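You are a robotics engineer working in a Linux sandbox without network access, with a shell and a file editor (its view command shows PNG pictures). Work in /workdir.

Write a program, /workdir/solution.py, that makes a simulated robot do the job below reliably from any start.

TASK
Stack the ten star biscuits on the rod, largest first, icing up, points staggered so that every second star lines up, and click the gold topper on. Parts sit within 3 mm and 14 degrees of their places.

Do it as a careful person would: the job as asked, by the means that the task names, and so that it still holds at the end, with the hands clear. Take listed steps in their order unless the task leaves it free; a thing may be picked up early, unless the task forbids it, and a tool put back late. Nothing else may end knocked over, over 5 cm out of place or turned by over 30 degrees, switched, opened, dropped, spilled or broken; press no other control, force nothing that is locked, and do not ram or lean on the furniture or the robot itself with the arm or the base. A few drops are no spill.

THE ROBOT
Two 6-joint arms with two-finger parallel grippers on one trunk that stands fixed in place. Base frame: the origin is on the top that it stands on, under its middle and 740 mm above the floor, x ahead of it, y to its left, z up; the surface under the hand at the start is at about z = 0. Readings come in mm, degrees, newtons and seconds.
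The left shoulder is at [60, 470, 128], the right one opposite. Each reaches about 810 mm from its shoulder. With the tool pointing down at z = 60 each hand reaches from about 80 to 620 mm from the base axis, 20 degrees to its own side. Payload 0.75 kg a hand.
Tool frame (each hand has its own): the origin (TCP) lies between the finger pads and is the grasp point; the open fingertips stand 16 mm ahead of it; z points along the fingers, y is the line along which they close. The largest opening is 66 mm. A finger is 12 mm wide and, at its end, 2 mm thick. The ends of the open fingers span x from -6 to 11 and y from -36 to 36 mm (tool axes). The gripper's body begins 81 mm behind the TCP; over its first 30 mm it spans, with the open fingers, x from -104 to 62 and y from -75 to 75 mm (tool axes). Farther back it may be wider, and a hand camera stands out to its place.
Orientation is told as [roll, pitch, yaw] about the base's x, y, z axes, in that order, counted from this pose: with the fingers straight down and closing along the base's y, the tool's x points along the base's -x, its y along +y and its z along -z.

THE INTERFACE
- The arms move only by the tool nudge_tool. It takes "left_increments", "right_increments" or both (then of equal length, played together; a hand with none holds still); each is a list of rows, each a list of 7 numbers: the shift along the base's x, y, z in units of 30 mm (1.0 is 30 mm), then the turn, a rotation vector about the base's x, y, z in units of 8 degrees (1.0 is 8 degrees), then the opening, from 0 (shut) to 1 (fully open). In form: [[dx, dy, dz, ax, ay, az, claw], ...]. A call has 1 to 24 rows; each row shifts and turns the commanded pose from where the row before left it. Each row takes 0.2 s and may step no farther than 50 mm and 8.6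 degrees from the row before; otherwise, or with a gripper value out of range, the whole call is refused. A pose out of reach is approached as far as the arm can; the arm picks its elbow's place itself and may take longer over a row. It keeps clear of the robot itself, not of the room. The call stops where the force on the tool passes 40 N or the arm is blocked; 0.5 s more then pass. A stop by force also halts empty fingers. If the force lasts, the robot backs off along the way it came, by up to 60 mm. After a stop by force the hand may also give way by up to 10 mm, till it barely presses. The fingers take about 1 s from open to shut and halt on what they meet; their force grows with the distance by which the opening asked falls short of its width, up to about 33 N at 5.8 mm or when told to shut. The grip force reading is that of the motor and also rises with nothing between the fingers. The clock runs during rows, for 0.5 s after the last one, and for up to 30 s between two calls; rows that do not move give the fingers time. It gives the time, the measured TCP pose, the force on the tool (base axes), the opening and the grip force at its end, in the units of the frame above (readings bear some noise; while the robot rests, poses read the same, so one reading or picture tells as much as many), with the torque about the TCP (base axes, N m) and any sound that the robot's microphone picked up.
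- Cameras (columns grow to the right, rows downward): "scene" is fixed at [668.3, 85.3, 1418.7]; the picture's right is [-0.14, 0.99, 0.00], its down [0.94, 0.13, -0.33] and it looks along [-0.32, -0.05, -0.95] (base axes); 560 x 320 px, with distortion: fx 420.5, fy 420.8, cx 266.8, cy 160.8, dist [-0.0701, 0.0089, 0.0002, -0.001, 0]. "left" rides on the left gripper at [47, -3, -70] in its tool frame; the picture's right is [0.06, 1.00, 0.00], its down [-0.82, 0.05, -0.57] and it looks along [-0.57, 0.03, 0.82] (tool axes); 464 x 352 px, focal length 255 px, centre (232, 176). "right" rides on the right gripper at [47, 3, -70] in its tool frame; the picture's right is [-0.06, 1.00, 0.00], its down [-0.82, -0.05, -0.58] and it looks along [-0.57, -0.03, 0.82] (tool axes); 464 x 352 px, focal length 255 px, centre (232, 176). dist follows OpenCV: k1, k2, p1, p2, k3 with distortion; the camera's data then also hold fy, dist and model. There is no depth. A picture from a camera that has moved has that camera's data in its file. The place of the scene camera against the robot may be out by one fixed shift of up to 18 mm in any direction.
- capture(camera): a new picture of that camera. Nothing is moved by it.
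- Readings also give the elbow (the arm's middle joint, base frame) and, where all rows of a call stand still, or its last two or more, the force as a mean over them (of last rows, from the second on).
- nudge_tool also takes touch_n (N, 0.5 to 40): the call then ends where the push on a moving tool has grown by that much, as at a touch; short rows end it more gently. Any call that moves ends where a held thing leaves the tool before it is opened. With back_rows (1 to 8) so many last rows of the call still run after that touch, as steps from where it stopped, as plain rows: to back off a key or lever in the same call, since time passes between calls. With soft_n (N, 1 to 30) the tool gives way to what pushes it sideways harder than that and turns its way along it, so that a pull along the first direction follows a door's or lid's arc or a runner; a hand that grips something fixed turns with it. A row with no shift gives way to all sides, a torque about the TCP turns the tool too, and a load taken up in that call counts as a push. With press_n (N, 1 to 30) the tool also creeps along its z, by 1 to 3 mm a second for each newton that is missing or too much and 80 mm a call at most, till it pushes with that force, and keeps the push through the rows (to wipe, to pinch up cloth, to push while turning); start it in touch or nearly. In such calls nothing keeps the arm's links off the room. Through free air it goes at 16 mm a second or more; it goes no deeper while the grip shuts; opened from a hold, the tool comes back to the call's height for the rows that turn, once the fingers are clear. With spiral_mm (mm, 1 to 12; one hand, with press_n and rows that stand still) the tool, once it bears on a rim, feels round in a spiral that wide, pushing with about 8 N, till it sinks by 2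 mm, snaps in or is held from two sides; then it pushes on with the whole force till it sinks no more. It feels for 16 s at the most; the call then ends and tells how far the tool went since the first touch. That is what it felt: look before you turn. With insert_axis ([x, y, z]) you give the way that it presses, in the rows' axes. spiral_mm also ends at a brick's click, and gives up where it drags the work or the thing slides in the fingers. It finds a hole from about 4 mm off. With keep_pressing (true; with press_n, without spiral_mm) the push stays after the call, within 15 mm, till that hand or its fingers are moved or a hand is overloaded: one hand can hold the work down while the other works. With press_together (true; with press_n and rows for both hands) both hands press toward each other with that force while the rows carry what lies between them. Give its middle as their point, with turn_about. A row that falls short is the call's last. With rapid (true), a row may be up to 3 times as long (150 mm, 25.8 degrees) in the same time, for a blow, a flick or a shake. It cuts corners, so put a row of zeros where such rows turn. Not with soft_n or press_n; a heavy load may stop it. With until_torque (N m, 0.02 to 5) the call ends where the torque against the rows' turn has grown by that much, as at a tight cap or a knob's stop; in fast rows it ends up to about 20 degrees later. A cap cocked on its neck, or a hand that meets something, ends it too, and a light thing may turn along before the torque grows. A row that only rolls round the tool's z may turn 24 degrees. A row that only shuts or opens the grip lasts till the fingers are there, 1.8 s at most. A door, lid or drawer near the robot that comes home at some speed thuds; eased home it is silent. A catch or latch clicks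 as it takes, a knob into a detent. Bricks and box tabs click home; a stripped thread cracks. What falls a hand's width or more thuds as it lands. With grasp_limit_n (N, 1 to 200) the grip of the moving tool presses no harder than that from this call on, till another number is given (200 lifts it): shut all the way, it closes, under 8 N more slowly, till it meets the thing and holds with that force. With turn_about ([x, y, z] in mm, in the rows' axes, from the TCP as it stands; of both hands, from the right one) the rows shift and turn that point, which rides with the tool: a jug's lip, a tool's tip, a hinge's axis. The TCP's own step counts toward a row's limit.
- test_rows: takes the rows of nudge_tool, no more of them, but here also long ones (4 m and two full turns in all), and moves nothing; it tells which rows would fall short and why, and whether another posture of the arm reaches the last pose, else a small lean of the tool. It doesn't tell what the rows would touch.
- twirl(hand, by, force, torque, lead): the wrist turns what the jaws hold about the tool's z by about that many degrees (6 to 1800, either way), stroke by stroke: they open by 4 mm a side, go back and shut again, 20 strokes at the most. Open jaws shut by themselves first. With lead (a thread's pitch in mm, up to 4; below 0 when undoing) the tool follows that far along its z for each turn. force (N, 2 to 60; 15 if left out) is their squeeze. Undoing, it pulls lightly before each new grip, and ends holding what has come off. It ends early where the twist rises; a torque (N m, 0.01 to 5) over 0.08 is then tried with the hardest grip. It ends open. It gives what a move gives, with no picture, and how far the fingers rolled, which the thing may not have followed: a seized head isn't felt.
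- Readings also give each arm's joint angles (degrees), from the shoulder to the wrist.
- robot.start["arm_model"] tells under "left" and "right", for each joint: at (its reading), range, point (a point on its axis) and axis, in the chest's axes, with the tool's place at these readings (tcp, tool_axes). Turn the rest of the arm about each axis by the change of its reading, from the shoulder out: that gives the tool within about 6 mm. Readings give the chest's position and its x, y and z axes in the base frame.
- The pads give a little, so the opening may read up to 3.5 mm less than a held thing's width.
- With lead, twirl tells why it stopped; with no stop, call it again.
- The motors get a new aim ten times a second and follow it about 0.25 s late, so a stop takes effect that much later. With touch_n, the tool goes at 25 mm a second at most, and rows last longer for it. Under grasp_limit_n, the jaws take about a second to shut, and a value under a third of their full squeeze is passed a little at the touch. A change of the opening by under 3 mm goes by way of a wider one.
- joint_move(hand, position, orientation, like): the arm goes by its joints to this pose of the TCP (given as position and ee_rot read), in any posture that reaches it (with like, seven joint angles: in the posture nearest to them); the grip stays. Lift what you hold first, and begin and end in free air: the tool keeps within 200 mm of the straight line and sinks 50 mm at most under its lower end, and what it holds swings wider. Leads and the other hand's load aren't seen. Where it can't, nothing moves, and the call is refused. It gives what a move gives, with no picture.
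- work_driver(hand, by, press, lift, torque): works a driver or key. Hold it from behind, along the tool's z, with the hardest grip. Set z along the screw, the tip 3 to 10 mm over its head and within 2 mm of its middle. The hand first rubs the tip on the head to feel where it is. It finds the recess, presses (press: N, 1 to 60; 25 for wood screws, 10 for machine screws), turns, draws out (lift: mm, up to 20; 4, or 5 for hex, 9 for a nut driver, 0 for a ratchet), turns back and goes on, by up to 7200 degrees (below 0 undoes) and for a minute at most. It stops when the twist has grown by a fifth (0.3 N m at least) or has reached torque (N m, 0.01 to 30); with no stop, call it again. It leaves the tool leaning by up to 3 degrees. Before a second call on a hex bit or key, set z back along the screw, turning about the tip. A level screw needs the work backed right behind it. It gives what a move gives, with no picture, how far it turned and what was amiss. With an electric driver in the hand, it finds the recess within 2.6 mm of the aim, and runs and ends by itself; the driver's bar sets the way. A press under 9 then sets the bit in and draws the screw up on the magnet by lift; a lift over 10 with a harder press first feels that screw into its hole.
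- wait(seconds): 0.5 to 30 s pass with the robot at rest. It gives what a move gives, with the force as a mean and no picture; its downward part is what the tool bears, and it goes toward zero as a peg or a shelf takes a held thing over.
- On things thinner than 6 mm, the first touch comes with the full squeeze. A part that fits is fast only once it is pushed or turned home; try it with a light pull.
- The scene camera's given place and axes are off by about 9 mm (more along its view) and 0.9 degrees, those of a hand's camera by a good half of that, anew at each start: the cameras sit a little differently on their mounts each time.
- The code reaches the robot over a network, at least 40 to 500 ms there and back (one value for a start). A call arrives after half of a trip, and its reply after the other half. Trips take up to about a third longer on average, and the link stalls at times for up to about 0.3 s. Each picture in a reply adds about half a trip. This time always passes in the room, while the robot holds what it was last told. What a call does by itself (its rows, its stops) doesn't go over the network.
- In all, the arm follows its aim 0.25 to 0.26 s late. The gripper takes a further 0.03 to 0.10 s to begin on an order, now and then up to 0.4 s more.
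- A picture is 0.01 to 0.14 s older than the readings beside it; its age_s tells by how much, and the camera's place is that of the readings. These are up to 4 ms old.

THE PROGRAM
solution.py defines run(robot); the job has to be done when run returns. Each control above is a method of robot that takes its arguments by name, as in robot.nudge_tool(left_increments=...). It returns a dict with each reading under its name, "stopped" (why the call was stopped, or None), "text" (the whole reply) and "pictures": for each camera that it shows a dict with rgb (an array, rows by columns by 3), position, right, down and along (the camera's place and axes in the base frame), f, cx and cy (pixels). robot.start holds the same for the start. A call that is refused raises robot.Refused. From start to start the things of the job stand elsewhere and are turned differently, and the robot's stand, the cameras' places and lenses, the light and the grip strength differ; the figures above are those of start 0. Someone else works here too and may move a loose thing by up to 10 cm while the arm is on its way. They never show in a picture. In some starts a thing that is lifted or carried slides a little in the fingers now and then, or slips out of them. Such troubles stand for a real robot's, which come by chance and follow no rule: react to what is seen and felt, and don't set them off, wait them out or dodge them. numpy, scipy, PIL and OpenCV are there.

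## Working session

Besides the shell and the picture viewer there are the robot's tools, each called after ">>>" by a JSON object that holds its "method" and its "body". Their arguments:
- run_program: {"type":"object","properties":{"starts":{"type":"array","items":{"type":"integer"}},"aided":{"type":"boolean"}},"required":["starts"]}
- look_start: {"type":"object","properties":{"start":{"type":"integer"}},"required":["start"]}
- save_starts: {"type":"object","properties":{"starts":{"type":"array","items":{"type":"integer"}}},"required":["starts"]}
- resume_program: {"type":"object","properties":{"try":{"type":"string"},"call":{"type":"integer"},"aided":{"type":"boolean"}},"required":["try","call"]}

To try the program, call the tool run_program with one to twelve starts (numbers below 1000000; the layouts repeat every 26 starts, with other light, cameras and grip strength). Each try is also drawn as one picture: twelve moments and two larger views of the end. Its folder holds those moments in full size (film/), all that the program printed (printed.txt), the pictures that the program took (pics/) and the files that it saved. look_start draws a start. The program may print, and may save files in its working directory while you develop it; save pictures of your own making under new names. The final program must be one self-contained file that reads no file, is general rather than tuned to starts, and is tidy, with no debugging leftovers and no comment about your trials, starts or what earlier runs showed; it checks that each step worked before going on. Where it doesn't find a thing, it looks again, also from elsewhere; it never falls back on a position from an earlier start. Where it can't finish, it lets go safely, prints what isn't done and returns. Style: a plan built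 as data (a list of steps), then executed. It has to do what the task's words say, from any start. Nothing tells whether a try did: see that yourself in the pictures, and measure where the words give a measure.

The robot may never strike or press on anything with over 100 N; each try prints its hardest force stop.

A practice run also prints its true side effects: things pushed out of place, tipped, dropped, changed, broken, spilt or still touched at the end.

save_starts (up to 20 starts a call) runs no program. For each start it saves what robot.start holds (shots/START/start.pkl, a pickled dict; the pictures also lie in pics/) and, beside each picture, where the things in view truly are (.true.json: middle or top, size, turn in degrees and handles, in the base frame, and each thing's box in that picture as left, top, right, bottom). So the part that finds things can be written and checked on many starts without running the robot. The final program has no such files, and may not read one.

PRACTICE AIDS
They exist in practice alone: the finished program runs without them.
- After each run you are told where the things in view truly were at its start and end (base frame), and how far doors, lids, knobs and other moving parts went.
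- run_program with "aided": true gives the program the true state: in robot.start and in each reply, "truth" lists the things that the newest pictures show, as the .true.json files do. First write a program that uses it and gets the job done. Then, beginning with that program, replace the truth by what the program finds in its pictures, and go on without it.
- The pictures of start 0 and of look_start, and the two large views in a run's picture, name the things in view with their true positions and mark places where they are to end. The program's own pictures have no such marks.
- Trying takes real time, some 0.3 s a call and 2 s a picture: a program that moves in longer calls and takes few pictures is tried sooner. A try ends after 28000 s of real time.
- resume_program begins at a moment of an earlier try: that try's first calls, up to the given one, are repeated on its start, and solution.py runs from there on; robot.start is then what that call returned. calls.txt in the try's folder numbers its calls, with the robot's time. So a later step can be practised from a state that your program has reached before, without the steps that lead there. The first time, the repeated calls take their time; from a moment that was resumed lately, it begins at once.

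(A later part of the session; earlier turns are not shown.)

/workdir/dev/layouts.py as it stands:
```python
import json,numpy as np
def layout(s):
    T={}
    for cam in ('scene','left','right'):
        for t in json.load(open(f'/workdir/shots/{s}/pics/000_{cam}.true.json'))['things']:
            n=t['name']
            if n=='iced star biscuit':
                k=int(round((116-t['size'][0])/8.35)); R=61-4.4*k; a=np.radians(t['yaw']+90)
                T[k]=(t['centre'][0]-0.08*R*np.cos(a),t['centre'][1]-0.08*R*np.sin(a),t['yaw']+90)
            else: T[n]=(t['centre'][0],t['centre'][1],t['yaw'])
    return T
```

```bash
cd /workdir; sed -n 1,330p src/g_job.py
```

```text
# ---------------------------------------------------------------- the job

# Azimuth, radius and height of the tool from its shoulder, then its swivel, lean and side tilt.
SURVEY = [(-5, 200, 280, 20, -15, 0), (-5, 190, 290, -35, -15, -15), (25, 410, 300, 35, -15, 15),
          (35, 430, 240, -35, 20, 0), (40, 440, 300, -35, -10, -15), (45, 560, 220, 0, 25, 0),
          (40, 450, 230, 35, 20, 0), (80, 280, 230, 20, -25, -15), (85, 260, 250, -35, -20, 15),
          (85, 200, 310, -20, 20, 0), (80, 230, 290, -35, -20, -15), (35, 200, 310, 35, -20, 15)]
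PARKED = (0, 260, 250, 0, 0, 0)
MIDDLE = np.array([250.0, 0.0, 0.0])    # of the table, as far as both arms reach it
SQUEEZE = 200.0
HOLE_BEYOND = 0.6    # a held part's hole lies this much farther from the camera than its outline suggests
TRIES = 8


def polar_posture(arm, azimuth, radius, height, swivel, lean, tilt):
    sense = arm.chain.sense
    position = arm.chain.shoulder * [1, 1, 0] + radius * direction(sense * azimuth) + [0, 0, height]
    return arm.chain.inverse(pose(position, hand_turn(sense * (azimuth + swivel), lean) @ spin([sense * tilt, 0, 0])))


def turned(frame, angle):
    return frame @ flat_pose(0, 0, 0, angle)


def raised(frame, height):
    return shifted(frame, [0, 0, height])


def yaw_of(frame):
    return bearing(frame[:3, 0])


def levelled(frame):
    return flat_pose(*frame[:3, 3], yaw_of(frame))


def around(frame, reach=4):
    """Guesses on a small grid round a pose."""
    return [shifted(frame, shift) for shift in grid((reach, reach, 0), 4)]


def strain(postures):
    """How awkward postures are: a stretched elbow, a straight or twisted wrist."""
    postures = np.array(postures)
    return ((np.maximum(0, 50 - postures[:, 2].min()) / 12) ** 2 + (np.maximum(0, 35 - postures[:, 4].min()) / 12) ** 2
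            + (np.abs(postures[:, 5]).max() / 60) ** 2)


class Job:
    def __init__(self, robot):
        self.robot = robot
        self.arms = [Arm(robot, side) for side in ("left", "right")]
        self.room = Room(self.arms)
        self.stars = [Star(k) for k in range(STARS)]
        self.topper = Topper()
        self.last_seen = {}    # where each part was before it went missing

    # -------- looking

    def park(self, arm):
        posture = polar_posture(arm, *PARKED)
        if np.abs(arm.angles - posture).max() > 5:
            self.room.go(arm, posture)

    def make_way(self, arm):
        for other in self.arms:
            if other is not arm:
                self.park(other)

    def sweep(self, arm):
        views = []
        for place in SURVEY:
            arm.travel(polar_posture(arm, *place))
            views.append(arm.look())
        self.park(arm)
        return views

    def survey(self):
        """Looks over the table, calibrates both arms on the stars and maps all things."""
        for arm in self.arms:
            self.park(arm)
        sweeps = [self.sweep(arm) for arm in self.arms]
        fingers = [find_fingers(arm, views) for arm, views in zip(self.arms, sweeps)]
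        seen = [[star for view in views for star in flat_stars(view)] for views in sweeps]
        for arm, errors, sightings in zip(self.arms, fingers, seen):
            for reach in (55, 30):
                adjust([arm], [errors], group(sightings, reach))
        adjust(self.arms, fingers, group(sum(seen, []), 60))
        known = self.identify(sum(seen, []))
        adjust(self.arms, fingers, list(known.values()), [DISTANT_NOTCH[star.k] for star in known])
        views = sum(sweeps, [])
        for star, sightings in known.items():
            self.room.loose[star] = max(sightings, key=lambda s: s.share - s.misfit).frame
        self.room.tip = find_rod(views)
        topper = find_topper(views)
        if topper is not None:
            self.room.loose[self.topper] = topper
        if self.room.tip is None:
            self.find_stand()

    def star_of(self, size):
        """The star whose icing has notches of this radius, or None."""
        gaps = np.abs(DISTANT_NOTCH - size)
        return self.stars[gaps.argmin()] if gaps.min() < 0.9 else None

    def identify(self, sightings):
        """The sightings of each star, told by its size."""
        known = {}
        for members in sorted(group(sightings, 20), key=len, reverse=True):
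            star, place = self.star_of(np.median([sighting.place[3] for sighting in members])), members[0].place
            if star and star not in known and in_reach(place) and all(
                    np.linalg.norm(place[:2] - other[0].place[:2]) > 30 for other in known.values()):
                known[star] = members
        return known

    def outlooks(self, point):
        """Pictures from all over the table, beginning with those that show a point best."""
        def aside(option):
            arm, posture = option
            spot = carry(np.linalg.inv(arm.tool(posture) @ arm.mount()), point)
            return np.linalg.norm(spot - spot[2] * np.array([0, -0.2, 1])) + 0.5 * abs(spot[2])

        for change in ([0, 0, 0, 0, 0, 0], [8, 0, 0, -10, 0, 0]):
            options = [(arm, polar_posture(arm, *np.add(place, change)))
                       for arm in self.arms for place in SURVEY if not arm.part]
            for arm, posture in sorted([option for option in options if option[1] is not None], key=aside):
                self.make_way(arm)
                self.room.go(arm, posture)
                yield arm.look()

    def on_stack(self, view, part):
        """The pose of a part if a picture shows it at its place on the rod, else None."""
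        guesses = [flat_pose(*self.room.tip[:2], part.seat, yaw) for yaw in range(0, part.period, 6)]
        frame, share = locate(part, [view], guesses, [3, 3, 3, 2, 2, 8])
        return frame if share > 0.6 and np.linalg.norm(frame[:3, 3] - guesses[0][:3, 3]) < 6 else None

    def find_stand(self):
        """Looks for the stand anew, by its bare rod or its top star, and carries over the stack's place."""
        top = max((star for star in self.stars if star in self.room.stack), key=lambda star: star.k, default=None)
        views = []
        for view in self.outlooks(MIDDLE if self.room.tip is None else self.room.tip * [1, 1, 0.5]):
            views.append(view)
            if top is None:
                tip = find_rod(views)
                if tip is not None:
                    self.room.tip = tip
                    return
                continue
            for sighting in flat_stars(view, top.seat + THICK):
                if self.star_of(sighting.place[3]) is top:
                    move = raised(sighting.frame, top.seat) @ np.linalg.inv(levelled(self.room.stack[top]))
                    self.room.stack = {part: move @ frame for part, frame in self.room.stack.items()}
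                    self.room.tip = np.r_[sighting.place[:2], ROD_TOP]
                    return
        raise Trouble("the stand is nowhere to be seen")

    def find(self, part):
        """Looks for a part that has gone missing, and notes all stars that show on the way."""
        for arm in self.arms if part.tight else ():
            arm.part, arm.held = part, np.linalg.inv(part.grasp(part.lean))
            if self.holds(arm):
                return
            arm.part = None
        views = []
        for view in self.outlooks(self.last_seen.get(part, self.room.tip * [1, 1, 0])):
            views.append(view)
            for sighting in flat_stars(view):
                star = self.star_of(sighting.place[3])
                if star and star not in self.room.stack and in_reach(sighting.place):
                    self.room.loose[star] = sighting.frame
            if part is self.topper:
                frame, places = find_topper(views), self.room.loose
            else:
                frame, places = self.on_stack(view, part), self.room.stack
            if frame is not None:
                places[part] = frame
            if part in self.room.loose or part in self.room.stack:
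                return
        raise Trouble(f"{part.name} is nowhere to be seen")

    # -------- planning

    def at_rod(self, frame):
        return np.linalg.norm(frame[:2, 3] - self.room.tip[:2]) < 10

    def ways(self, arm, part, frames, tools):
        """Those of a part's frames, the best first and with their cost, at which the hand can take all poses."""
        pieces = hand_pieces(part.opening)
        found = []
        for frame in frames:
            postures = [arm.posture(frame @ tool) for tool in tools]
            if all(posture is not None for posture in postures):
                gap = self.room.clearance(arm, postures, pieces, [part, *(self.room.stack if self.at_rod(frame) else ())]).min()
                if gap > 0.5:
                    found.append((strain(postures) + (np.maximum(0, 12 - gap) / 4) ** 2, frame))
        return sorted(found, key=lambda way: way[0])

    def right_yaw(self, star):
        """A star's turn on the rod that staggers it against those below."""
        turns = [np.exp(5j * np.radians(yaw_of(self.room.stack[below]) + 36 * (star.k - below.k)))
                 for below in self.stars[:star.k]]
        return np.angle(sum(turns), deg=True) / 5

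    def ways_on(self, arm, part, grasp, yaws=None):
        """The ways in which an arm can bring a part down the rod to its seat."""
        if yaws is None:
            free = part is self.topper or part.k == 0
            yaws = range(0, 360, 15) if free else self.right_yaw(part) + np.arange(0, 360, 72)
        seats = [flat_pose(*self.room.tip[:2], part.seat, yaw) for yaw in yaws]
        tools = [raised(grasp, height) for height in np.linspace(0, ROD_TOP + 25 - part.seat, 4)]
        return self.ways(arm, part, seats, tools + part.exits())

    def choose(self, part, place):
        """The cost, arm, frame of the part and lean with which the part is best taken to the rod."""
        frames = [turned(place, angle) for angle in range(0, 360, part.period)]
        options = []
        for lean, arm in product(sorted(part.leans, key=lambda lean: abs(lean - part.lean)), self.arms):
            grasp, oddness = part.grasp(lean), ((lean - part.lean) / 8) ** 2
            if any(option[0] < oddness for option in options):
                break
            tools = [raised(tool, height) for tool in (grasp, part.gate(lean)) for height in (0, 45)]
            picks = self.ways(arm, part, frames, tools)
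            if picks:
                puts = self.ways_on(arm, part, grasp)
                stretch = max(0, np.linalg.norm(place[:2, 3] - arm.chain.shoulder[:2]) - 400) / 50 * part.tight
                cost = picks[0][0] + (puts[0][0] if puts else 1000) + oddness + stretch ** 2
                options.append((cost, arm, picks[0][1], lean))
        return min(options, key=lambda option: option[0], default=(np.inf, None, None, None))

    # -------- picking

    def sight(self, arm, part, frame):
        """The pose of a part that lies level, from a new picture."""
        found, share = locate(part, [arm.look()], around(frame), [6, 6, 1.0, 0.4, 0.4, 10])
        if share < 0.45:
            self.lose(part, frame)
            raise Trouble(f"{part.name} is not where it was")
        self.note(part, levelled(found))
        return levelled(found)

    def note(self, part, frame):
        (self.room.stack if part in self.room.stack else self.room.loose)[part] = frame

    def lose(self, part, frame):
        self.last_seen[part] = frame[:3, 3] * [1, 1, 0]
        self.room.loose.pop(part, None)
        self.room.stack.pop(part, None)

    def feel(self, arm, view=None):
        """Measures how the hand holds its part; returns the part's pose."""
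        view = view or arm.look()
        frame, share = locate(arm.part, [view], [view.tool @ arm.held], arm.part.play)
        if share < 0.7:
            pivot = pose(TIP_FRONT - [0, 0, 3])
            guesses = [raised(view.tool @ pivot @ pose(turn=spin([roll, pitch, 0])) @ np.linalg.inv(pivot) @ arm.held, up)
                       for up in range(-8, 21, 2) for roll in (-5, 0, 5) for pitch in range(-30, 31, 6)]
            other, better = locate(arm.part, [view], guesses, 1.5 * np.array(arm.part.play))
            if better > share + 0.1:
                frame, share = other, better
        if share < 0.35:
            raise Trouble(f"{arm.part.name} is not in the hand as it was")
        arm.held = np.linalg.inv(view.tool) @ frame
        return frame

    def watch(self, arm, star, frame):
        """A star's pose while the fingers are at it, and the height of their front corners in it."""
        view = arm.look()
        frame, share = locate(star, [view], around(frame, 8), [3, 3, 3, 5, 5, 5])
        if share < 0.4:
            raise Trouble(f"{star.name} is not between the fingers")
        self.note(star, levelled(frame))
        return levelled(frame), carry(np.linalg.inv(frame) @ view.tool, TIP_FRONT)[2]

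    def enter(self, arm, star, frame, lean):
        """Brings the fingertips down into two notches of a star, anew where they land on it."""
        gate, drift = star.gate(lean), np.zeros(3)
        for _ in range(10):
            arm.poise(frame @ gate, TIP_BACK, 13)
            frame = self.sight(arm, star, frame)
            arm.plunge(frame @ gate, TIP_BACK, -4.5)
            if star.k < 2:
                frame = self.sight(arm, star, frame)
            arm.centre(shifted(frame @ gate, -drift), TIP_BACK, max(0.5, (star.opening - star.span) / 7))
            if any(arm.plunge(frame @ gate, TIP_BACK, 3.0) > 1.5 for _ in range(2)):
                return frame
            drift += arm.miss(frame @ gate, TIP_BACK)[:3] * [-0.4, -0.4, 0]
        raise Trouble(f"the fingers keep landing on {star.name}")

    def wedge(self, arm, star, frame, lean):
        """Draws the fingertips back over a tight star until their front corners drop into its notches too."""
        give = np.linalg.norm(frame[:2, 3] - arm.chain.shoulder[:2]) ** 2 / 4.5e5    # mm for each newton
        try:
            arm.glide(frame @ star.fingers_at(9, 8, lean), 1.5)
            for extra in range(7):
                frame, height = self.watch(arm, star, frame)
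                if height < THICK - 1.3:
                    return frame
                press = max(2.5 + 0.8 * extra, (7 + 3.5 * extra) * give)
                for behind in (9, 13 + extra):
                    arm.glide(frame @ star.fingers_at(behind, 7.5 - press, lean), 1.5)
            raise Trouble(f"the fingers do not go into the notches of {star.name}")
        except Trouble:
            self.unwedge(arm, star, frame)
            raise

    def pick(self, part):
        """Takes a part from the table, or off the rod, and returns the arm that holds it."""
        place = {**self.room.loose, **self.room.stack}[part]
        _, arm, frame, lean = self.choose(part, place)
        if arm is None:
            self.lose(part, place)
            raise Trouble(f"no arm reaches {part.name}")
        self.make_way(arm)
        arm.claw = 1.0
        self.room.go(arm, arm.posture(raised(frame @ part.gate(lean), 45)))
        frame = self.sight(arm, part, frame)
        arm.claw = part.opening / OPENING
        if part is self.topper:
            arm.glide(frame @ part.gate(lean))
            frame = self.sight(arm, part, frame)
        else:
            frame = self.enter(arm, part, frame, lean)
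        if part.tight:
            frame = self.wedge(arm, part, frame, lean)
        else:
            arm.glide(raised(frame @ part.grasp(lean), 1.5), 2.5)
            arm.plunge(frame @ part.grasp(lean), TIP_BACK, 0)
        arm.grip(0, grasp_limit_n=SQUEEZE)
```

```bash
cd /workdir; sed -n 331,621p src/g_job.py; cat dev/drive.py dev/dry.py dev/ed.py dev/wrap.py
```

```text
        arm.part, arm.held = part, np.linalg.inv(arm.tool()) @ frame
        self.lose(part, frame)
        self.lift(arm)
        self.feel(arm)
        return arm

    def lift(self, arm):
        """Raises a held part clear of the table, or of the rod if it is on it."""
        frame = arm.tool() @ arm.held
        rise = (ROD_TOP + 17 if self.at_rod(frame) else 45) - frame[2, 3]
        if rise > 3:
            arm.glide(raised(arm.tool(), rise), 6)

    # -------- letting go

    def unwedge(self, arm, star, frame):
        """Leans the open hand back until its fingers come out of a tight star; returns whether they did."""
        for lean in (48, 53, 57, 57, 60):
            arm.glide(frame @ star.fingers_at(6.0, 5.8, lean), 1.5)
            arm.glide(frame @ star.fingers_at(2.5, 9, lean), 1.5)
            arm.glide(frame @ star.fingers_at(3.0, 19, lean), 3)
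            guesses = [shifted(frame, shift + [0, 0, 5]) for shift in grid((4, 4, 10), 2)]
            found, share = locate(star, [arm.look()], guesses, [3, 3, 3, 3, 3, 5])
            if share > 0.5 and found[2, 3] < frame[2, 3] + 4:
                return True
        return False

    def back_off(self, arm):
        arm.glide(raised(arm.tool(), 16), 4)
        arm.glide(arm.tool() @ pose([0, 0, -45]))

    def let_go(self, arm, places):
        """Opens the fingers, notes where the part is left and draws the hand clear."""
        part, frame = arm.part, levelled(arm.tool() @ arm.held)
        arm.grip(part.opening)
        if part.tight and not self.unwedge(arm, part, frame):
            raise Trouble(f"{part.name} sticks in the open fingers")
        arm.part, places[part] = None, frame
        self.back_off(arm)

    def resting_place(self, arm):
        """A free pose on the table for the held part, near by, from which it can be taken up well."""
        part, grasp, balls = arm.part, np.linalg.inv(arm.held), self.room.obstacles()
        radius = np.linalg.norm(part.corners[:, :2], axis=1).max()
        spots = [spot for spot in grid((200, 360, 0), 40)[:, :2] + [300, 0]
                 if (np.linalg.norm(balls[:, :2] - spot, axis=1) - balls[:, 3]).min() > radius + 15]
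        options = []
        for spot in sorted(spots, key=lambda spot: np.linalg.norm(spot - arm.tool()[:2, 3])):
            frames = [flat_pose(*spot, 0, yaw) for yaw in range(0, 360, 30)]
            for cost, frame in self.ways(arm, part, frames, [grasp, raised(grasp, 45)] + part.exits())[:1]:
                options.append((cost + self.choose(part, frame)[0], frame))
            if any(cost < 5 + len(options) for cost, _ in options) or len(options) > 30:
                break
        if not options:
            raise Trouble(f"there is no place to put {part.name} down")
        return min(options, key=lambda option: option[0])[1]

    def set_down(self, arm):
        """Puts the held part on a free place of the table."""
        frame, grasp = self.resting_place(arm), np.linalg.inv(arm.held)
        self.room.go(arm, arm.posture(raised(frame @ grasp, 45)))
        self.feel(arm)
        goal = frame @ np.linalg.inv(arm.held)
        arm.poise(goal, arm.held[:3, 3], 8)
        arm.plunge(goal, arm.held[:3, 3], 1.0)
        self.let_go(arm, self.room.loose)

    # -------- stacking

    def on_rod(self, arm, yaw, height):
        """The tool's pose that holds its part level on the rod's axis."""
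        return flat_pose(*self.room.tip[:2], height, yaw) @ pose([-HOLE_BEYOND, 0, 0]) @ np.linalg.inv(arm.held)

    def viewpoint(self, arm, yaw, side):
        """A posture to one side of the rod from which its tip shows past the part in the hand."""
        lens, home = arm.mount(), self.on_rod(arm, yaw, ROD_TOP)
        sights = grid((0.81, 0.31, 0), 0.04) + [0, -0.33, 1]
        margins = np.minimum(0.9 - np.abs(sights[:, 0]), 0.68 + sights[:, 1])
        fingertips = [finger_outline(arm.width)[0].reshape(2, -1, 3)[index] for index in (0, 1)]
        for piece in fingertips + [carry(arm.held, piece) for piece in arm.part.pieces]:
            corners = carry(np.linalg.inv(lens), piece)
            margins = np.minimum(margins, outside(sights[:, :2], corners[:, :2] / corners[:, 2:]))
        sights, margins, depths = sights[margins > 0.06], margins[margins > 0.06], np.arange(100, 240, 15)
        tips = carry(lens, (depths[:, None, None] * sights).reshape(-1, 3))
        risks = 8 * np.maximum(0, 16 - np.outer(depths, margins - 0.02)).ravel()
        body, options = hand_pieces(arm.width) + [carry(arm.held, arm.part.corners)], []
        for pitch, swivel in product((0, 10, 20, 30), (0, -15, 15, -30, 30)):
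            turn = spin([0, 0, yaw + swivel]) @ spin([0, -pitch, 0]) @ spin([0, 0, -yaw]) @ home[:3, :3]
            places = self.room.tip - tips @ turn.T
            aside = side * (places + turn @ lens[:3, 3] - self.room.tip) @ direction(yaw + 90)
            costs = np.linalg.norm(places - home[:3, 3], axis=1) + 4 * pitch + 3 * abs(swivel) + risks
            fit = (aside > 42) & (places[:, 2] + (body[-1] @ turn[2]).min() > ROD_TOP + 15)
            options += [(cost, place, turn) for cost, place in zip(costs[fit], places[fit])]
        for _, place, turn in sorted(options, key=lambda option: option[0]):
            posture = arm.posture(pose(place, turn))
            if posture is not None and self.room.clearance(arm, [posture], body)[0] > 15:
                return posture
        raise Trouble(f"the {arm.side} camera gets no view of the rod")

    def aim(self, arm, yaw):
        """Looks at the rod's tip from both sides."""
        views = []
        for side in (-1, 1):
            self.room.go(arm, self.viewpoint(arm, yaw, side))
            views.append(arm.look())
            views[-1].hide(arm.part, self.feel(arm, views[-1]))
        tip, shares = fit_rod(views, self.room.tip, min(70, ROD_TOP - arm.part.seat - 4))
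        if shares.min() < 0.5:
            self.find_stand()
            raise Trouble("the rod is not where it was")
        self.room.tip = tip

    def probe(self, arm, goal):
        """Lowers the part onto the rod's tip by small steps; False as soon as it tips up or stops."""
        hole, before = arm.held[:3, 3], arm.held
        for depth in (2.5, 4.5, 6.5, 9.0):
            arm.plunge(goal, hole, depth)
            reached = self.room.tip[2] - self.feel(arm)[2, 3]
            slip = difference(arm.held, before)
            if reached > 3.5:
                return True
            if np.linalg.norm(slip[3:]) > 2.5 or np.linalg.norm(slip[:2]) > 2 or reached < depth - 3.5:
                break
        return False

    def thread(self, arm, yaw):
        """Feels the part's hole onto the rod's tip, always at the likeliest spot not yet tried."""
        spots = np.array(list(product(np.arange(-7, 7.1, 0.25), np.arange(-7, 7.1, 0.25), [0])))
        odds = (1 + ((spots[:, 0] - 0.75) / 3) ** 2 + (spots[:, 1] / 2) ** 2) ** -3
        turn, top = spin([0, 0, yaw]), self.room.tip[2]
        for _ in range(12):
            if not self.ways_on(arm, arm.part, np.linalg.inv(arm.held), [yaw]):
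                break
            spot = spots[ndimage.gaussian_filter(odds.reshape(57, 57), 4).argmax()]
            arm.poise(shifted(self.on_rod(arm, yaw, top), turn @ spot), arm.held[:3, 3], 15)
            self.feel(arm)
            goal, hole = shifted(self.on_rod(arm, yaw, top), turn @ spot), arm.held[:3, 3]
            arm.plunge(goal, hole, -5.5)
            arm.centre(goal, hole, 0.6)
            if self.probe(arm, goal):
                return
            landed = spot - turn.T @ arm.miss(goal, hole)[:3] * [1, 1, 0]
            odds *= 1 - 0.9 * np.exp(-(np.linalg.norm(spots - landed, axis=1) / 1.9) ** 4)
            arm.glide(raised(arm.tool(), 10))
        raise Trouble(f"{arm.part.name} does not go onto the rod")

    def lower(self, arm, yaw):
        """Guides a threaded star down the rod, step by step, until it rests on the stack.

        The hand keeps a little ahead: the hole's near side slides on the rod, its far side would tip and lock.
        """
        star, lead = arm.part, 1.3
        frame, seat = arm.tool() @ arm.held, star.seat + self.room.tip[2] - ROD_TOP
        for _ in range(14):
            if not self.ways_on(arm, star, np.linalg.inv(arm.held), [yaw]):
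                raise Trouble(f"{star.name} has shifted in the fingers")
            way = frame[2, 3] - seat - 4
            if way < 5:
                break
            drop = 0 if tilt_of(frame) > 6 else way / np.ceil(way / (24 if star.tight else 36))
            before = arm.held
            arm.glide(shifted(self.on_rod(arm, yaw, frame[2, 3] - drop), lead * direction(yaw)), 5)
            frame = self.feel(arm)
            if difference(arm.held, before)[4] < -1:
                lead = min(lead + 0.9, 4)
        if way > 5 or arm.plunge(self.on_rod(arm, yaw, seat), arm.held[:3, 3], 0.0) < -5:
            raise Trouble(f"{star.name} sticks on the rod")

    def fetch(self, part):
        """Brings a part onto the rod's tip; returns the arm that holds it and the part's turn."""
        arm = next((arm for arm in self.arms if arm.part), None) or self.pick(part)
        ways = self.ways_on(arm, part, np.linalg.inv(arm.held))
        if not ways:
            self.set_down(arm)
            raise Trouble(f"{part.name} has to be gripped anew")
        yaw = yaw_of(ways[0][1])
        self.make_way(arm)
        self.aim(arm, yaw)
        arm.sounds = ""
        self.thread(arm, yaw)
        return arm, yaw

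    def missing(self, part):
        return part not in {*self.room.loose, *self.room.stack, *(arm.part for arm in self.arms)}

    def stack(self, k):
        """Puts a star on the rod and checks that it lies there as it should."""
        star = self.stars[k]
        if self.missing(star):
            self.find(star)
        if star not in self.room.stack or not self.sits(star):
            arm, yaw = self.fetch(star)
            self.lower(arm, yaw)
            self.let_go(arm, self.room.stack)
            frame = self.on_stack(arm.look(), star)
            if frame is None:
                self.lose(star, self.room.stack[star])
                raise Trouble(f"{star.name} does not show on the stack")
            self.room.stack[star] = frame
        if not self.sits(star):
            raise Trouble(f"{star.name} is not staggered")

    def sits(self, star):
        return star.k == 0 or abs(wrap(yaw_of(self.room.stack[star]) - self.right_yaw(star), 72)) < 7

    def crown(self):
        """Presses the topper onto the rod until it clicks, and checks that it stays there."""
        if self.missing(self.topper):
            self.find(self.topper)
        if not any(self.clicked(arm) for arm in self.arms):
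            arm, yaw = self.fetch(self.topper)
            for depth in np.arange(9, 18, 1.5):
                if not self.clicked(arm):
                    arm.plunge(self.on_rod(arm, yaw, self.room.tip[2]), arm.held[:3, 3], depth)
            if not self.clicked(arm):
                raise Trouble("the topper does not click")
        arm = next(arm for arm in self.arms if self.clicked(arm))
        if arm.part:
            self.let_go(arm, self.room.stack)
        if self.on_stack(arm.look(), self.topper) is None:
            arm.sounds = ""
            self.lose(self.topper, self.room.stack[self.topper])
            raise Trouble("the topper does not show on the rod")

    def clicked(self, arm):
        """Whether the topper was heard to click in this hand."""
        ours = arm.part is self.topper or self.topper in self.room.stack
        return ours and ("snap" in arm.sounds or "click" in arm.sounds)

    def withdraw(self):
        """Puts down what a hand still holds and takes both hands clear."""
        for arm in self.arms:
            if arm.part:
                self.set_down(arm)
            self.park(arm)

    # -------- getting over troubles

    def holds(self, arm):
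        """Whether the part is still between the fingers."""
        arm.grip(0)
        if arm.width < arm.part.span * 0.7 - 4:
            return False
        try:
            self.feel(arm)
        except Trouble:
            return False
        return True

    def recover(self):
        """Takes stock of the hands and brings them into free air."""
        for arm in self.arms:
            if self.clicked(arm):
                continue
            if arm.part and self.holds(arm):
                self.lift(arm)
                continue
            if arm.part:
                self.lose(arm.part, arm.tool() @ arm.held)
                arm.grip(arm.part.opening)
                arm.part = None
            if arm.tool()[2, 3] < ROD_TOP + 45:
                self.back_off(arm)

    def attempt(self, step, *arguments):
        """Does a step of the plan, anew after each trouble; returns the last trouble, or None when it is done."""
        trouble = None
        for _ in range(TRIES):
            try:
                if trouble or step == "withdraw":
                    self.recover()
                return getattr(self, step)(*arguments)
            except Exception as error:
                trouble = error
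        return trouble


PLAN = [("finding the parts", "survey"),
        *[(f"stacking star {k + 1}", "stack", k) for k in range(STARS)],
        ("clicking the topper on", "crown"),
        ("taking the hands clear", "withdraw")]


def run(robot):
    job = Job(robot)
    for index, (_, *step) in enumerate(PLAN):
        trouble = job.attempt(*step)
        if trouble:
            job.attempt("withdraw")
            print(f"Stopped: {trouble}. Not done: {', '.join(name for name, *_ in PLAN[index:])}.")
            return
"""dev driver: logging + checkpoints around the real program"""
import os; os.environ.setdefault('OMP_NUM_THREADS','1')
import sys,pickle,functools,traceback,time,numpy as np
import wrap
np.set_printoptions(precision=2,suppress=True,linewidth=200)
def instrument(m,robot,out):
    def log(*a): print(f'[{robot.n}]',*a,file=out); out.flush()
    def brief(F): return np.r_[F[:3,3],m.spin_of(F[:3,:3]@m.spin([0,0,-m.bearing(F[:3,0])]))[:2],m.bearing(F[:3,0])]
    def after(obj,name,fn):
        f=getattr(obj,name)
        @functools.wraps(f)
        def g(*a,**k):
            r=f(*a,**k)
            try: fn(r,*a,**k)
            except Exception as e: log('logfail',name,repr(e))
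            return r
        setattr(obj,name,g)
    def loc(r,shape,views,*a,**k):
        v=views[-1]; H=np.linalg.inv(v.tool)@r[0]; lev=m.hand_turn(0,24)
        log('  locate',shape.name,brief(r[0]).round(1),'%.2f'%r[1],'in hand',brief(m.pose((0,0,0),lev)@H).round(1),'w',v.width)
    after(m,'locate',loc)
    after(m,'fit_rod',lambda r,views,g,*a,**k:log('  rod',r[0],'share',r[1]))
    def err(arm,goal):
        T=arm.tool();p=arm.held[:3,3] if arm.part else m.TIP_FRONT;B=m.spin([0,0,-m.bearing(-goal[:3,0])])
        return np.r_[B@(m.carry(T,p)-m.carry(goal,p)),B@m.difference(T,goal)[3:]]
    after(m.Arm,'glide',lambda r,arm,goal,*a,**k:log(' glide z=%.1f'%goal[2,3],'err',err(arm,goal).round(1),'F',arm.force))
    def err2(arm,goal,p):
        B=m.spin([0,0,-m.bearing(-goal[:3,0])]); e=-arm.miss(goal,p); return np.r_[B@e[:3],B@e[3:]].round(1)
    after(m.Arm,'centre',lambda r,arm,goal,p,*a,**k:log(' centre','err',err2(arm,goal,p),'q',arm.angles.round(0)))
    after(m.Arm,'plunge',lambda r,arm,goal,p,d:log(' plunge %.1f'%d,'err',err2(arm,goal,p),'F',arm.force))
    after(m.Arm,'grip',lambda r,arm,w,**k:log(' grip %.1f'%w,'->',arm.width,arm.reply[arm.side+'_grip_force']))
    def ch(r,job,part,*a,**k): r[1] and log('choose',part.name,r[1].side,brief(r[2]),'lean',r[3],'cost %.1f'%r[0])
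    after(m.Job,'choose',ch)
    after(m.Job,'probe',lambda r,job,arm,g:log('PROBE',arm.part.name,arm.side,r))
    fol=m.Arm.follow; rec=open('follow.pkl','wb')
    def follow(arm,postures,**k):
        b,l=arm.angles.copy(),arm.lag.copy(); fol(arm,postures,**k)
        if arm.reply.get('heard'): log('HEARD',arm.reply['heard'])
        rows=robot.last.get(arm.side+'_increments'); pickle.dump(dict(n=robot.n,side=arm.side,before=b,lag=l,path=np.array(postures),after=arm.angles,lag2=arm.lag,F=arm.force,load=arm.chain.load(b),held=bool(arm.part)),rec); rec.flush()
    m.Arm.follow=follow
    for name in ('survey','stack','crown','withdraw','recover'):
        def w(f):
            def g(*a,**k):
                try: return f(*a,**k)
                except m.Trouble: raise
                except Exception: log('BUG',traceback.format_exc()); print('BUG'); raise
            return g
        setattr(m.Job,name,w(getattr(m.Job,name)))
    init=m.Trouble.__init__
    def ti(s,*a): init(s,*a); log('TROUBLE',*a); print(robot.n,*a)
    m.Trouble.__init__=ti
    return log
def drive(robot,plan=None,resume=None,patch=None):
    """resume=(run dir, step index)"""
    m=wrap.build(True); robot=wrap.Logged(robot); out=open('log.txt','w'); log=instrument(m,robot,out); m.log=log
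    if patch: patch(m)
    first=0
    if resume:
        first=resume[1]; robot.n,job=pickle.load(open(f'/workdir/runs/{resume[0]}/ck{first}.pkl','rb')); job.robot=robot
        for a in job.arms: a.robot=robot
        for st in job.stars: st.__init__(st.k)
        for key,val in dict(last_seen={},vacated=[]).items(): vars(job).setdefault(key,val)
    else: job=m.Job(robot)
    for i,(step,*args) in list(enumerate(plan(m) if plan else [p[1:] for p in m.PLAN]))[first:]:
        pickle.dump((robot.n,job),open(f'ck{i}.pkl','wb')); log('=== step',i,step if isinstance(step,str) else '',args)
        try:
            if callable(step): step(job,*args)
            elif hasattr(job,'attempt'):
                t=job.attempt(step,*args)
                if t: print('gave up at',step,args,repr(t)); break
            else: getattr(job,step)(*args)
        except Exception as e:
            traceback.print_exc(file=out); print('failed at',step,args,repr(e)); break
    pickle.dump((robot.n,job),open(f'ck99.pkl','wb'))
    out.close()
"""planner dry run on the true layouts"""
import sys,time; sys.path.insert(0,'/workdir/dev')
from off import *
def dry(s):
    r=R(); r.start=pickle.load(open(f'/workdir/shots/{s}/start.pkl','rb')); job=m.Job(r); L=layout(s); room=job.room; out=[]; worst=[99]
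    def travel(arm,*ps):
        pieces=m.hand_pieces(arm.width)+([m.carry(arm.held,arm.part.corners)] if arm.part else [])
        c=[arm.angles,*ps]; path=np.vstack([np.linspace(a,b,20) for a,b in zip(c,c[1:])])
        if room.tip is not None: worst[0]=min(worst[0],room.clearance(arm,path,pieces).min())
        arm.angles=np.array(ps[-1])
    m.Arm.travel=travel
    for a in job.arms: a.angles=m.polar_posture(a,*m.PARKED)
    for k in range(10):
        if k not in L: return print(s,'star',k,'unknown')
        room.loose[job.stars[k]]=m.flat_pose(L[k][0],L[k][1],0,L[k][2])
    t=L['star topper']; room.loose[job.topper]=m.flat_pose(t[0],t[1],0,t[2]); room.tip=np.r_[L['biscuit tree stand'][:2],153.]
    for part in job.stars+[job.topper]:
        try:
            worst[0]=99; t0=time.process_time()
            _,arm,frame,lean=job.choose(part,room.loose[part]); job.make_way(arm); arm.width=66
            room.go(arm,arm.posture(m.raised(frame@part.gate(lean),45)))
            arm.part,arm.held=part,np.linalg.inv(part.grasp(lean)); del room.loose[part]; arm.width=part.span; arm.claw=0
            arm.angles=arm.posture(m.raised(frame@part.grasp(lean),45))
            ways=job.ways_on(arm,part,part.grasp(lean))
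            if not ways: raise m.Trouble('no way on')
            yaw=m.yaw_of(ways[0][1])
            for side in (-1,1): room.go(arm,job.viewpoint(arm,yaw,side))
            out.append(f'{arm.side[0]}{lean}'+(f'(gap {worst[0]:.0f})' if worst[0]<8 else '')+(f'(cost {ways[0][0]:.0f})' if ways[0][0]>4 else '')+(f'({time.process_time()-t0:.0f}s)' if time.process_time()-t0>4 else ''))
        except m.Trouble as e:
            out.append(f'[{part.name}: {e}]'); room.loose.pop(part,None); yaw=0 if part is job.topper or not part.k else job.right_yaw(part); ways=None
        room.stack[part]=m.flat_pose(*room.tip[:2],part.seat,yaw)
        if ways: arm.angles=arm.posture(m.raised(room.stack[part]@part.grasp(lean),16)@m.pose([0,0,-45]))
        arm.part=None; arm.width=part.opening
    print(s,*out,flush=True)
if __name__=='__main__':
    for s in map(int,sys.argv[1:]): dry(s)
def sub(f,a,b):
    f='/workdir/src/'+f; s=open(f).read(); assert s.count(a)==1,(f,a,s.count(a)); open(f,'w').write(s.replace(a,b))
def func(f,start,end,new):
    f='/workdir/src/'+f; s=open(f).read(); i=s.index(start); j=s.index(end,i+1) if end else len(s); open(f,'w').write(s[:i]+new+s[j:])
"""dev harness: logs replies, builds main from src/*.py"""
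import glob,pickle,time,types,sys,os
def source(): return ''.join(open(f).read() for f in sorted(glob.glob('/workdir/src/*.py')))
def build(save=False):
    m=types.ModuleType('main'); sys.modules['main']=m; s=source()
    path='/workdir/tmp/main_built.py'
    if save: path=os.path.abspath('main_built.py')
    open(path,'w').write(s); exec(compile(s,path,'exec'),m.__dict__); return m
class Logged:
    def __init__(s,robot): s._r=robot; s.start=robot.start; s.Refused=robot.Refused; s.n=0; s.f=open('replies.pkl','wb'); pickle.dump(('start',{},robot.start),s.f)
    def __getattr__(s,name):
        if name.startswith('__'): raise AttributeError(name)
        fn=getattr(s._r,name)
        def call(**kw):
            r=fn(**kw); s.n+=1; s.last=kw; pickle.dump((name,kw,r),s.f); s.f.flush(); return r
        return call
    def __reduce__(s): return (str,('robot',))
def replies(d):
    f=open(d+'/replies.pkl','rb'); out=[]
    while True:
        try: out.append(pickle.load(f))
        except EOFError: return out
```

```bash
cd /workdir; cat dev/off.py dev/tr.py dev/lt.py dev/lg.sh tmp/hv.py; ls runs | tail -12; ls -t tmp | head -20
```

```text
import sys,pickle; sys.path.insert(0,'/workdir/dev')
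import wrap; m=wrap.build(); import numpy as np, cv2
from layouts import layout
np.set_printoptions(precision=2,suppress=True,linewidth=170)
class R: pass
def load(d):
    rep=wrap.replies(d); r=R(); r.start=rep[0][2]
    arms={s:m.Arm(r,s) for s in('left','right')}; views=[]
    for i,(name,kw,x) in enumerate(rep[1:],1):
        if name=='capture':
            if kw['camera']=='scene': continue
            a=arms[kw['camera']]; v=m.View(a,x['pictures'][a.side],a.angles); v.n=i; views.append(v)
        elif 'left_position' in x:
            for a in arms.values():
                if a.side+'_increments' in kw or name=='wait': a.read(x)
    return r,arms,views
def draw(v,pts=(),scale=2,cols=((0,0,255),(255,0,0),(0,255,255),(255,0,255))):
    im=cv2.resize(v.rgb.astype(np.uint8)[:,:,::-1],None,fx=scale,fy=scale,interpolation=cv2.INTER_CUBIC)
    for P,c in zip(pts,cols):
        for p in np.reshape(P,(-1,2)):
            if np.isfinite(p).all() and np.abs(p).max()<3000: cv2.circle(im,(int(p[0]*scale),int(p[1]*scale)),1,c,-1)
    return im
def sheet(ims,cols,out='/workdir/tmp/a.png'):
    ims=list(ims)
    while len(ims)%cols: ims.append(ims[0]*0)
    cv2.imwrite(out,np.vstack([np.hstack(ims[i:i+cols]) for i in range(0,len(ims),cols)]))
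def loadck(d,ck=99):
    """job from a checkpoint + the views of that run, with that job's calibration"""
    _,job=pickle.load(open(f'/workdir/runs/{d}/ck{ck}.pkl','rb')); rep=wrap.replies('/workdir/runs/'+d); views={}
    first=min(int(l[1:l.index(']')]) for l in open(f'/workdir/runs/{d}/log.txt') if l[0]=='[')
    arms={a.side:a for a in job.arms}
    for i,(name,kw,x) in enumerate(rep):
        if name=='capture':
            if kw['camera']=='scene': continue
            a=arms[kw['camera']]; p=x['pictures'][a.side]; views[first+i]=m.View(a,p,a.angles)
        elif 'left_position' in x:
            for a in arms.values(): a.read(x)
    return job,views
"""truth helpers for aided runs"""
import sys,re,glob,pickle,numpy as np
sys.path.insert(0,'/workdir/dev'); import wrap
nums=lambda s:np.array(list(map(float,re.findall(r'-?\d+\.?\d*',s))))
def truths(d):
    """per call: dict k->(hole x,y,z mid,yaw,tilt), 'rod', 'top'"""
    cache=d+'/truths.pkl'
    try: return pickle.load(open(cache,'rb'))
    except FileNotFoundError: pass
    out=[]; f=open(d+'/replies.pkl','rb')
    while True:
        try: name,kw,r=pickle.load(f)
        except EOFError: break
        T={}
        tr=r.get('truth') or []
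        if isinstance(tr,dict): tr=tr.get('things',[])
        for t in tr:
            n=t['name']; c=t['centre']
            if n=='iced star biscuit':
                k=int(round((116-max(t['size'][:2]))/8.35)); R=61-4.4*k; a=np.radians(t['yaw']+90)
                T[k]=np.array((c[0]-0.08*R*np.cos(a),c[1]-0.08*R*np.sin(a),c[2],t['yaw']+90,t.get('tilt',0)))
            elif 'stand' in n: T['rod']=np.array((*c,t['yaw'],t.get('tilt',0)))
            elif 'topper' in n: T['top']=np.array((*c,t['yaw'],t.get('tilt',0)))
        out.append(T)
    pickle.dump(out,open(cache,'wb')); return out
if __name__=='__main__':
  for run in sys.argv[1:]:
    for d in sorted(glob.glob(f'/workdir/runs/{run}*')):
        T=truths(d); print(d[14:]); seq=[]; rod=None; last=None
        for l in open(d+'/log.txt'):
            if l[0]!='[': continue
            n=int(l[1:l.index(']')])
            if '  rod ' in l: tip=nums(l[l.index('rod ['):].split(']')[0]); seq=[]
            if ' centre ' in l: seq=[]; pre=last
            if 'locate' in l:
                g=re.findall(r'\[([^\]]*)\]',l); f=nums(g[1]); h=nums(g[2]); last=(n,f,h)
                if seq and seq[-1][0]==n: seq.pop()
                seq.append(last)
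            if 'PROBE' in l:
                o=[]; name=l.split('PROBE')[1].strip(); k='top' if 'topper' in name else int(name.split()[1])-1
                for n,f,h in [pre]+seq:
                    c,s=np.cos(np.radians(f[5])),np.sin(np.radians(f[5])); e=f[:3]-tip
                    t=''
                    rod=next((T[i]['rod'] for i in range(n,-1,-1) if 'rod' in T[i]))
                    if k in T[n]:
                        q=T[n][k][:3]-rod[:3]-[0,0,76+(23 if k=='top' else 6)]; t='|%.1f %.1f %.0f'%(c*q[0]+s*q[1],-s*q[0]+c*q[1],q[2])
                    o.append('(%.1f %.1f %.1f p%.0f%s)'%(c*e[0]+s*e[1],-s*e[0]+c*e[1],e[2],h[4],t))
                print(' ',n,name.replace('star ','').replace('the topper','T').replace('right','R').replace('left','L').replace('True','ok').replace('False','NO'),*o)
"""log with truth: lt.py RUN from to part"""
import sys; sys.path.insert(0,'/workdir/dev')
from tr import *
d=glob.glob(f'/workdir/runs/{sys.argv[1]}')[0]; a,b=int(sys.argv[2]),int(sys.argv[3]); k=sys.argv[4]; k=int(k) if k.isdigit() else k
T=truths(d); done=-1
for l in open(d+'/log.txt'):
    if l[0]!='[': continue
    n=int(l[1:l.index(']')])
    if a<=n<=b:
        s=re.sub(r' +',' ',l.rstrip()).replace('[ ','[').replace(' ]',']').replace(' locate','').replace('the topper','T')[:125]
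        if 'locate' in l and n!=done:
            done=n; s+=' || '+' '.join('%g'%round(x,1) for x in T[n].get(k,[]))+' | '+' '.join('%g'%x for x in T[n].get('rod',[]))
        print(s)
#!/bin/sh
# lg.sh RUN [from [to]] : compact log
grep -v '^ *\(File\|~\|\^\)' /workdir/runs/$1*/log.txt | sed 's/  */ /g; s/\[ /[/g; s/ \]/]/g' | awk -v a=${2:-0} -v b=${3:-99999} '{n=substr($1,2)+0; if (substr($1,1,1)!="[" || (n>=a && n<=b)) print}' | cut -c1-150
import sys; sys.path.insert(0,'/workdir/dev')
from off import *
D=pickle.load(open('/workdir/tmp/hand.pkl','rb'))
class A:
    def __init__(s,e): s.e=e; s.width=e['width']
    def tool(s,a): return s.e['tool']
    def mount(s): return np.linalg.inv(s.e['tool'])@s.e['camera']
def view(e): return m.View(A(e),dict(rgb=e['rgb'],f=e['f'],cx=e['c'][0],cy=e['c'][1]),None)
def crop(v,pts,centre,half=55,scale=4):
    im=draw(v,pts,scale); c=(np.array(centre)*scale).astype(int); h=half*scale
    im=cv2.copyMakeBorder(im,h,h,h,h,0); return im[c[1]:c[1]+2*h,c[0]:c[0]+2*h]
041_start3
041_start7
042_start10
042_start4
043_start0
043_start10
043_start21
043_start3
043_start4
043_start5
043_start6
043_start8
a.png
main_built.py
u10.py
top.pkl
u9.py
e2.py
u8.py
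u7.py
u6.py
u5.py
u4.py
u3.py
hv.py
hand.pkl
u2.py
u1.py
e1.py
prof.py
dry1.txt
dry2.txt
```

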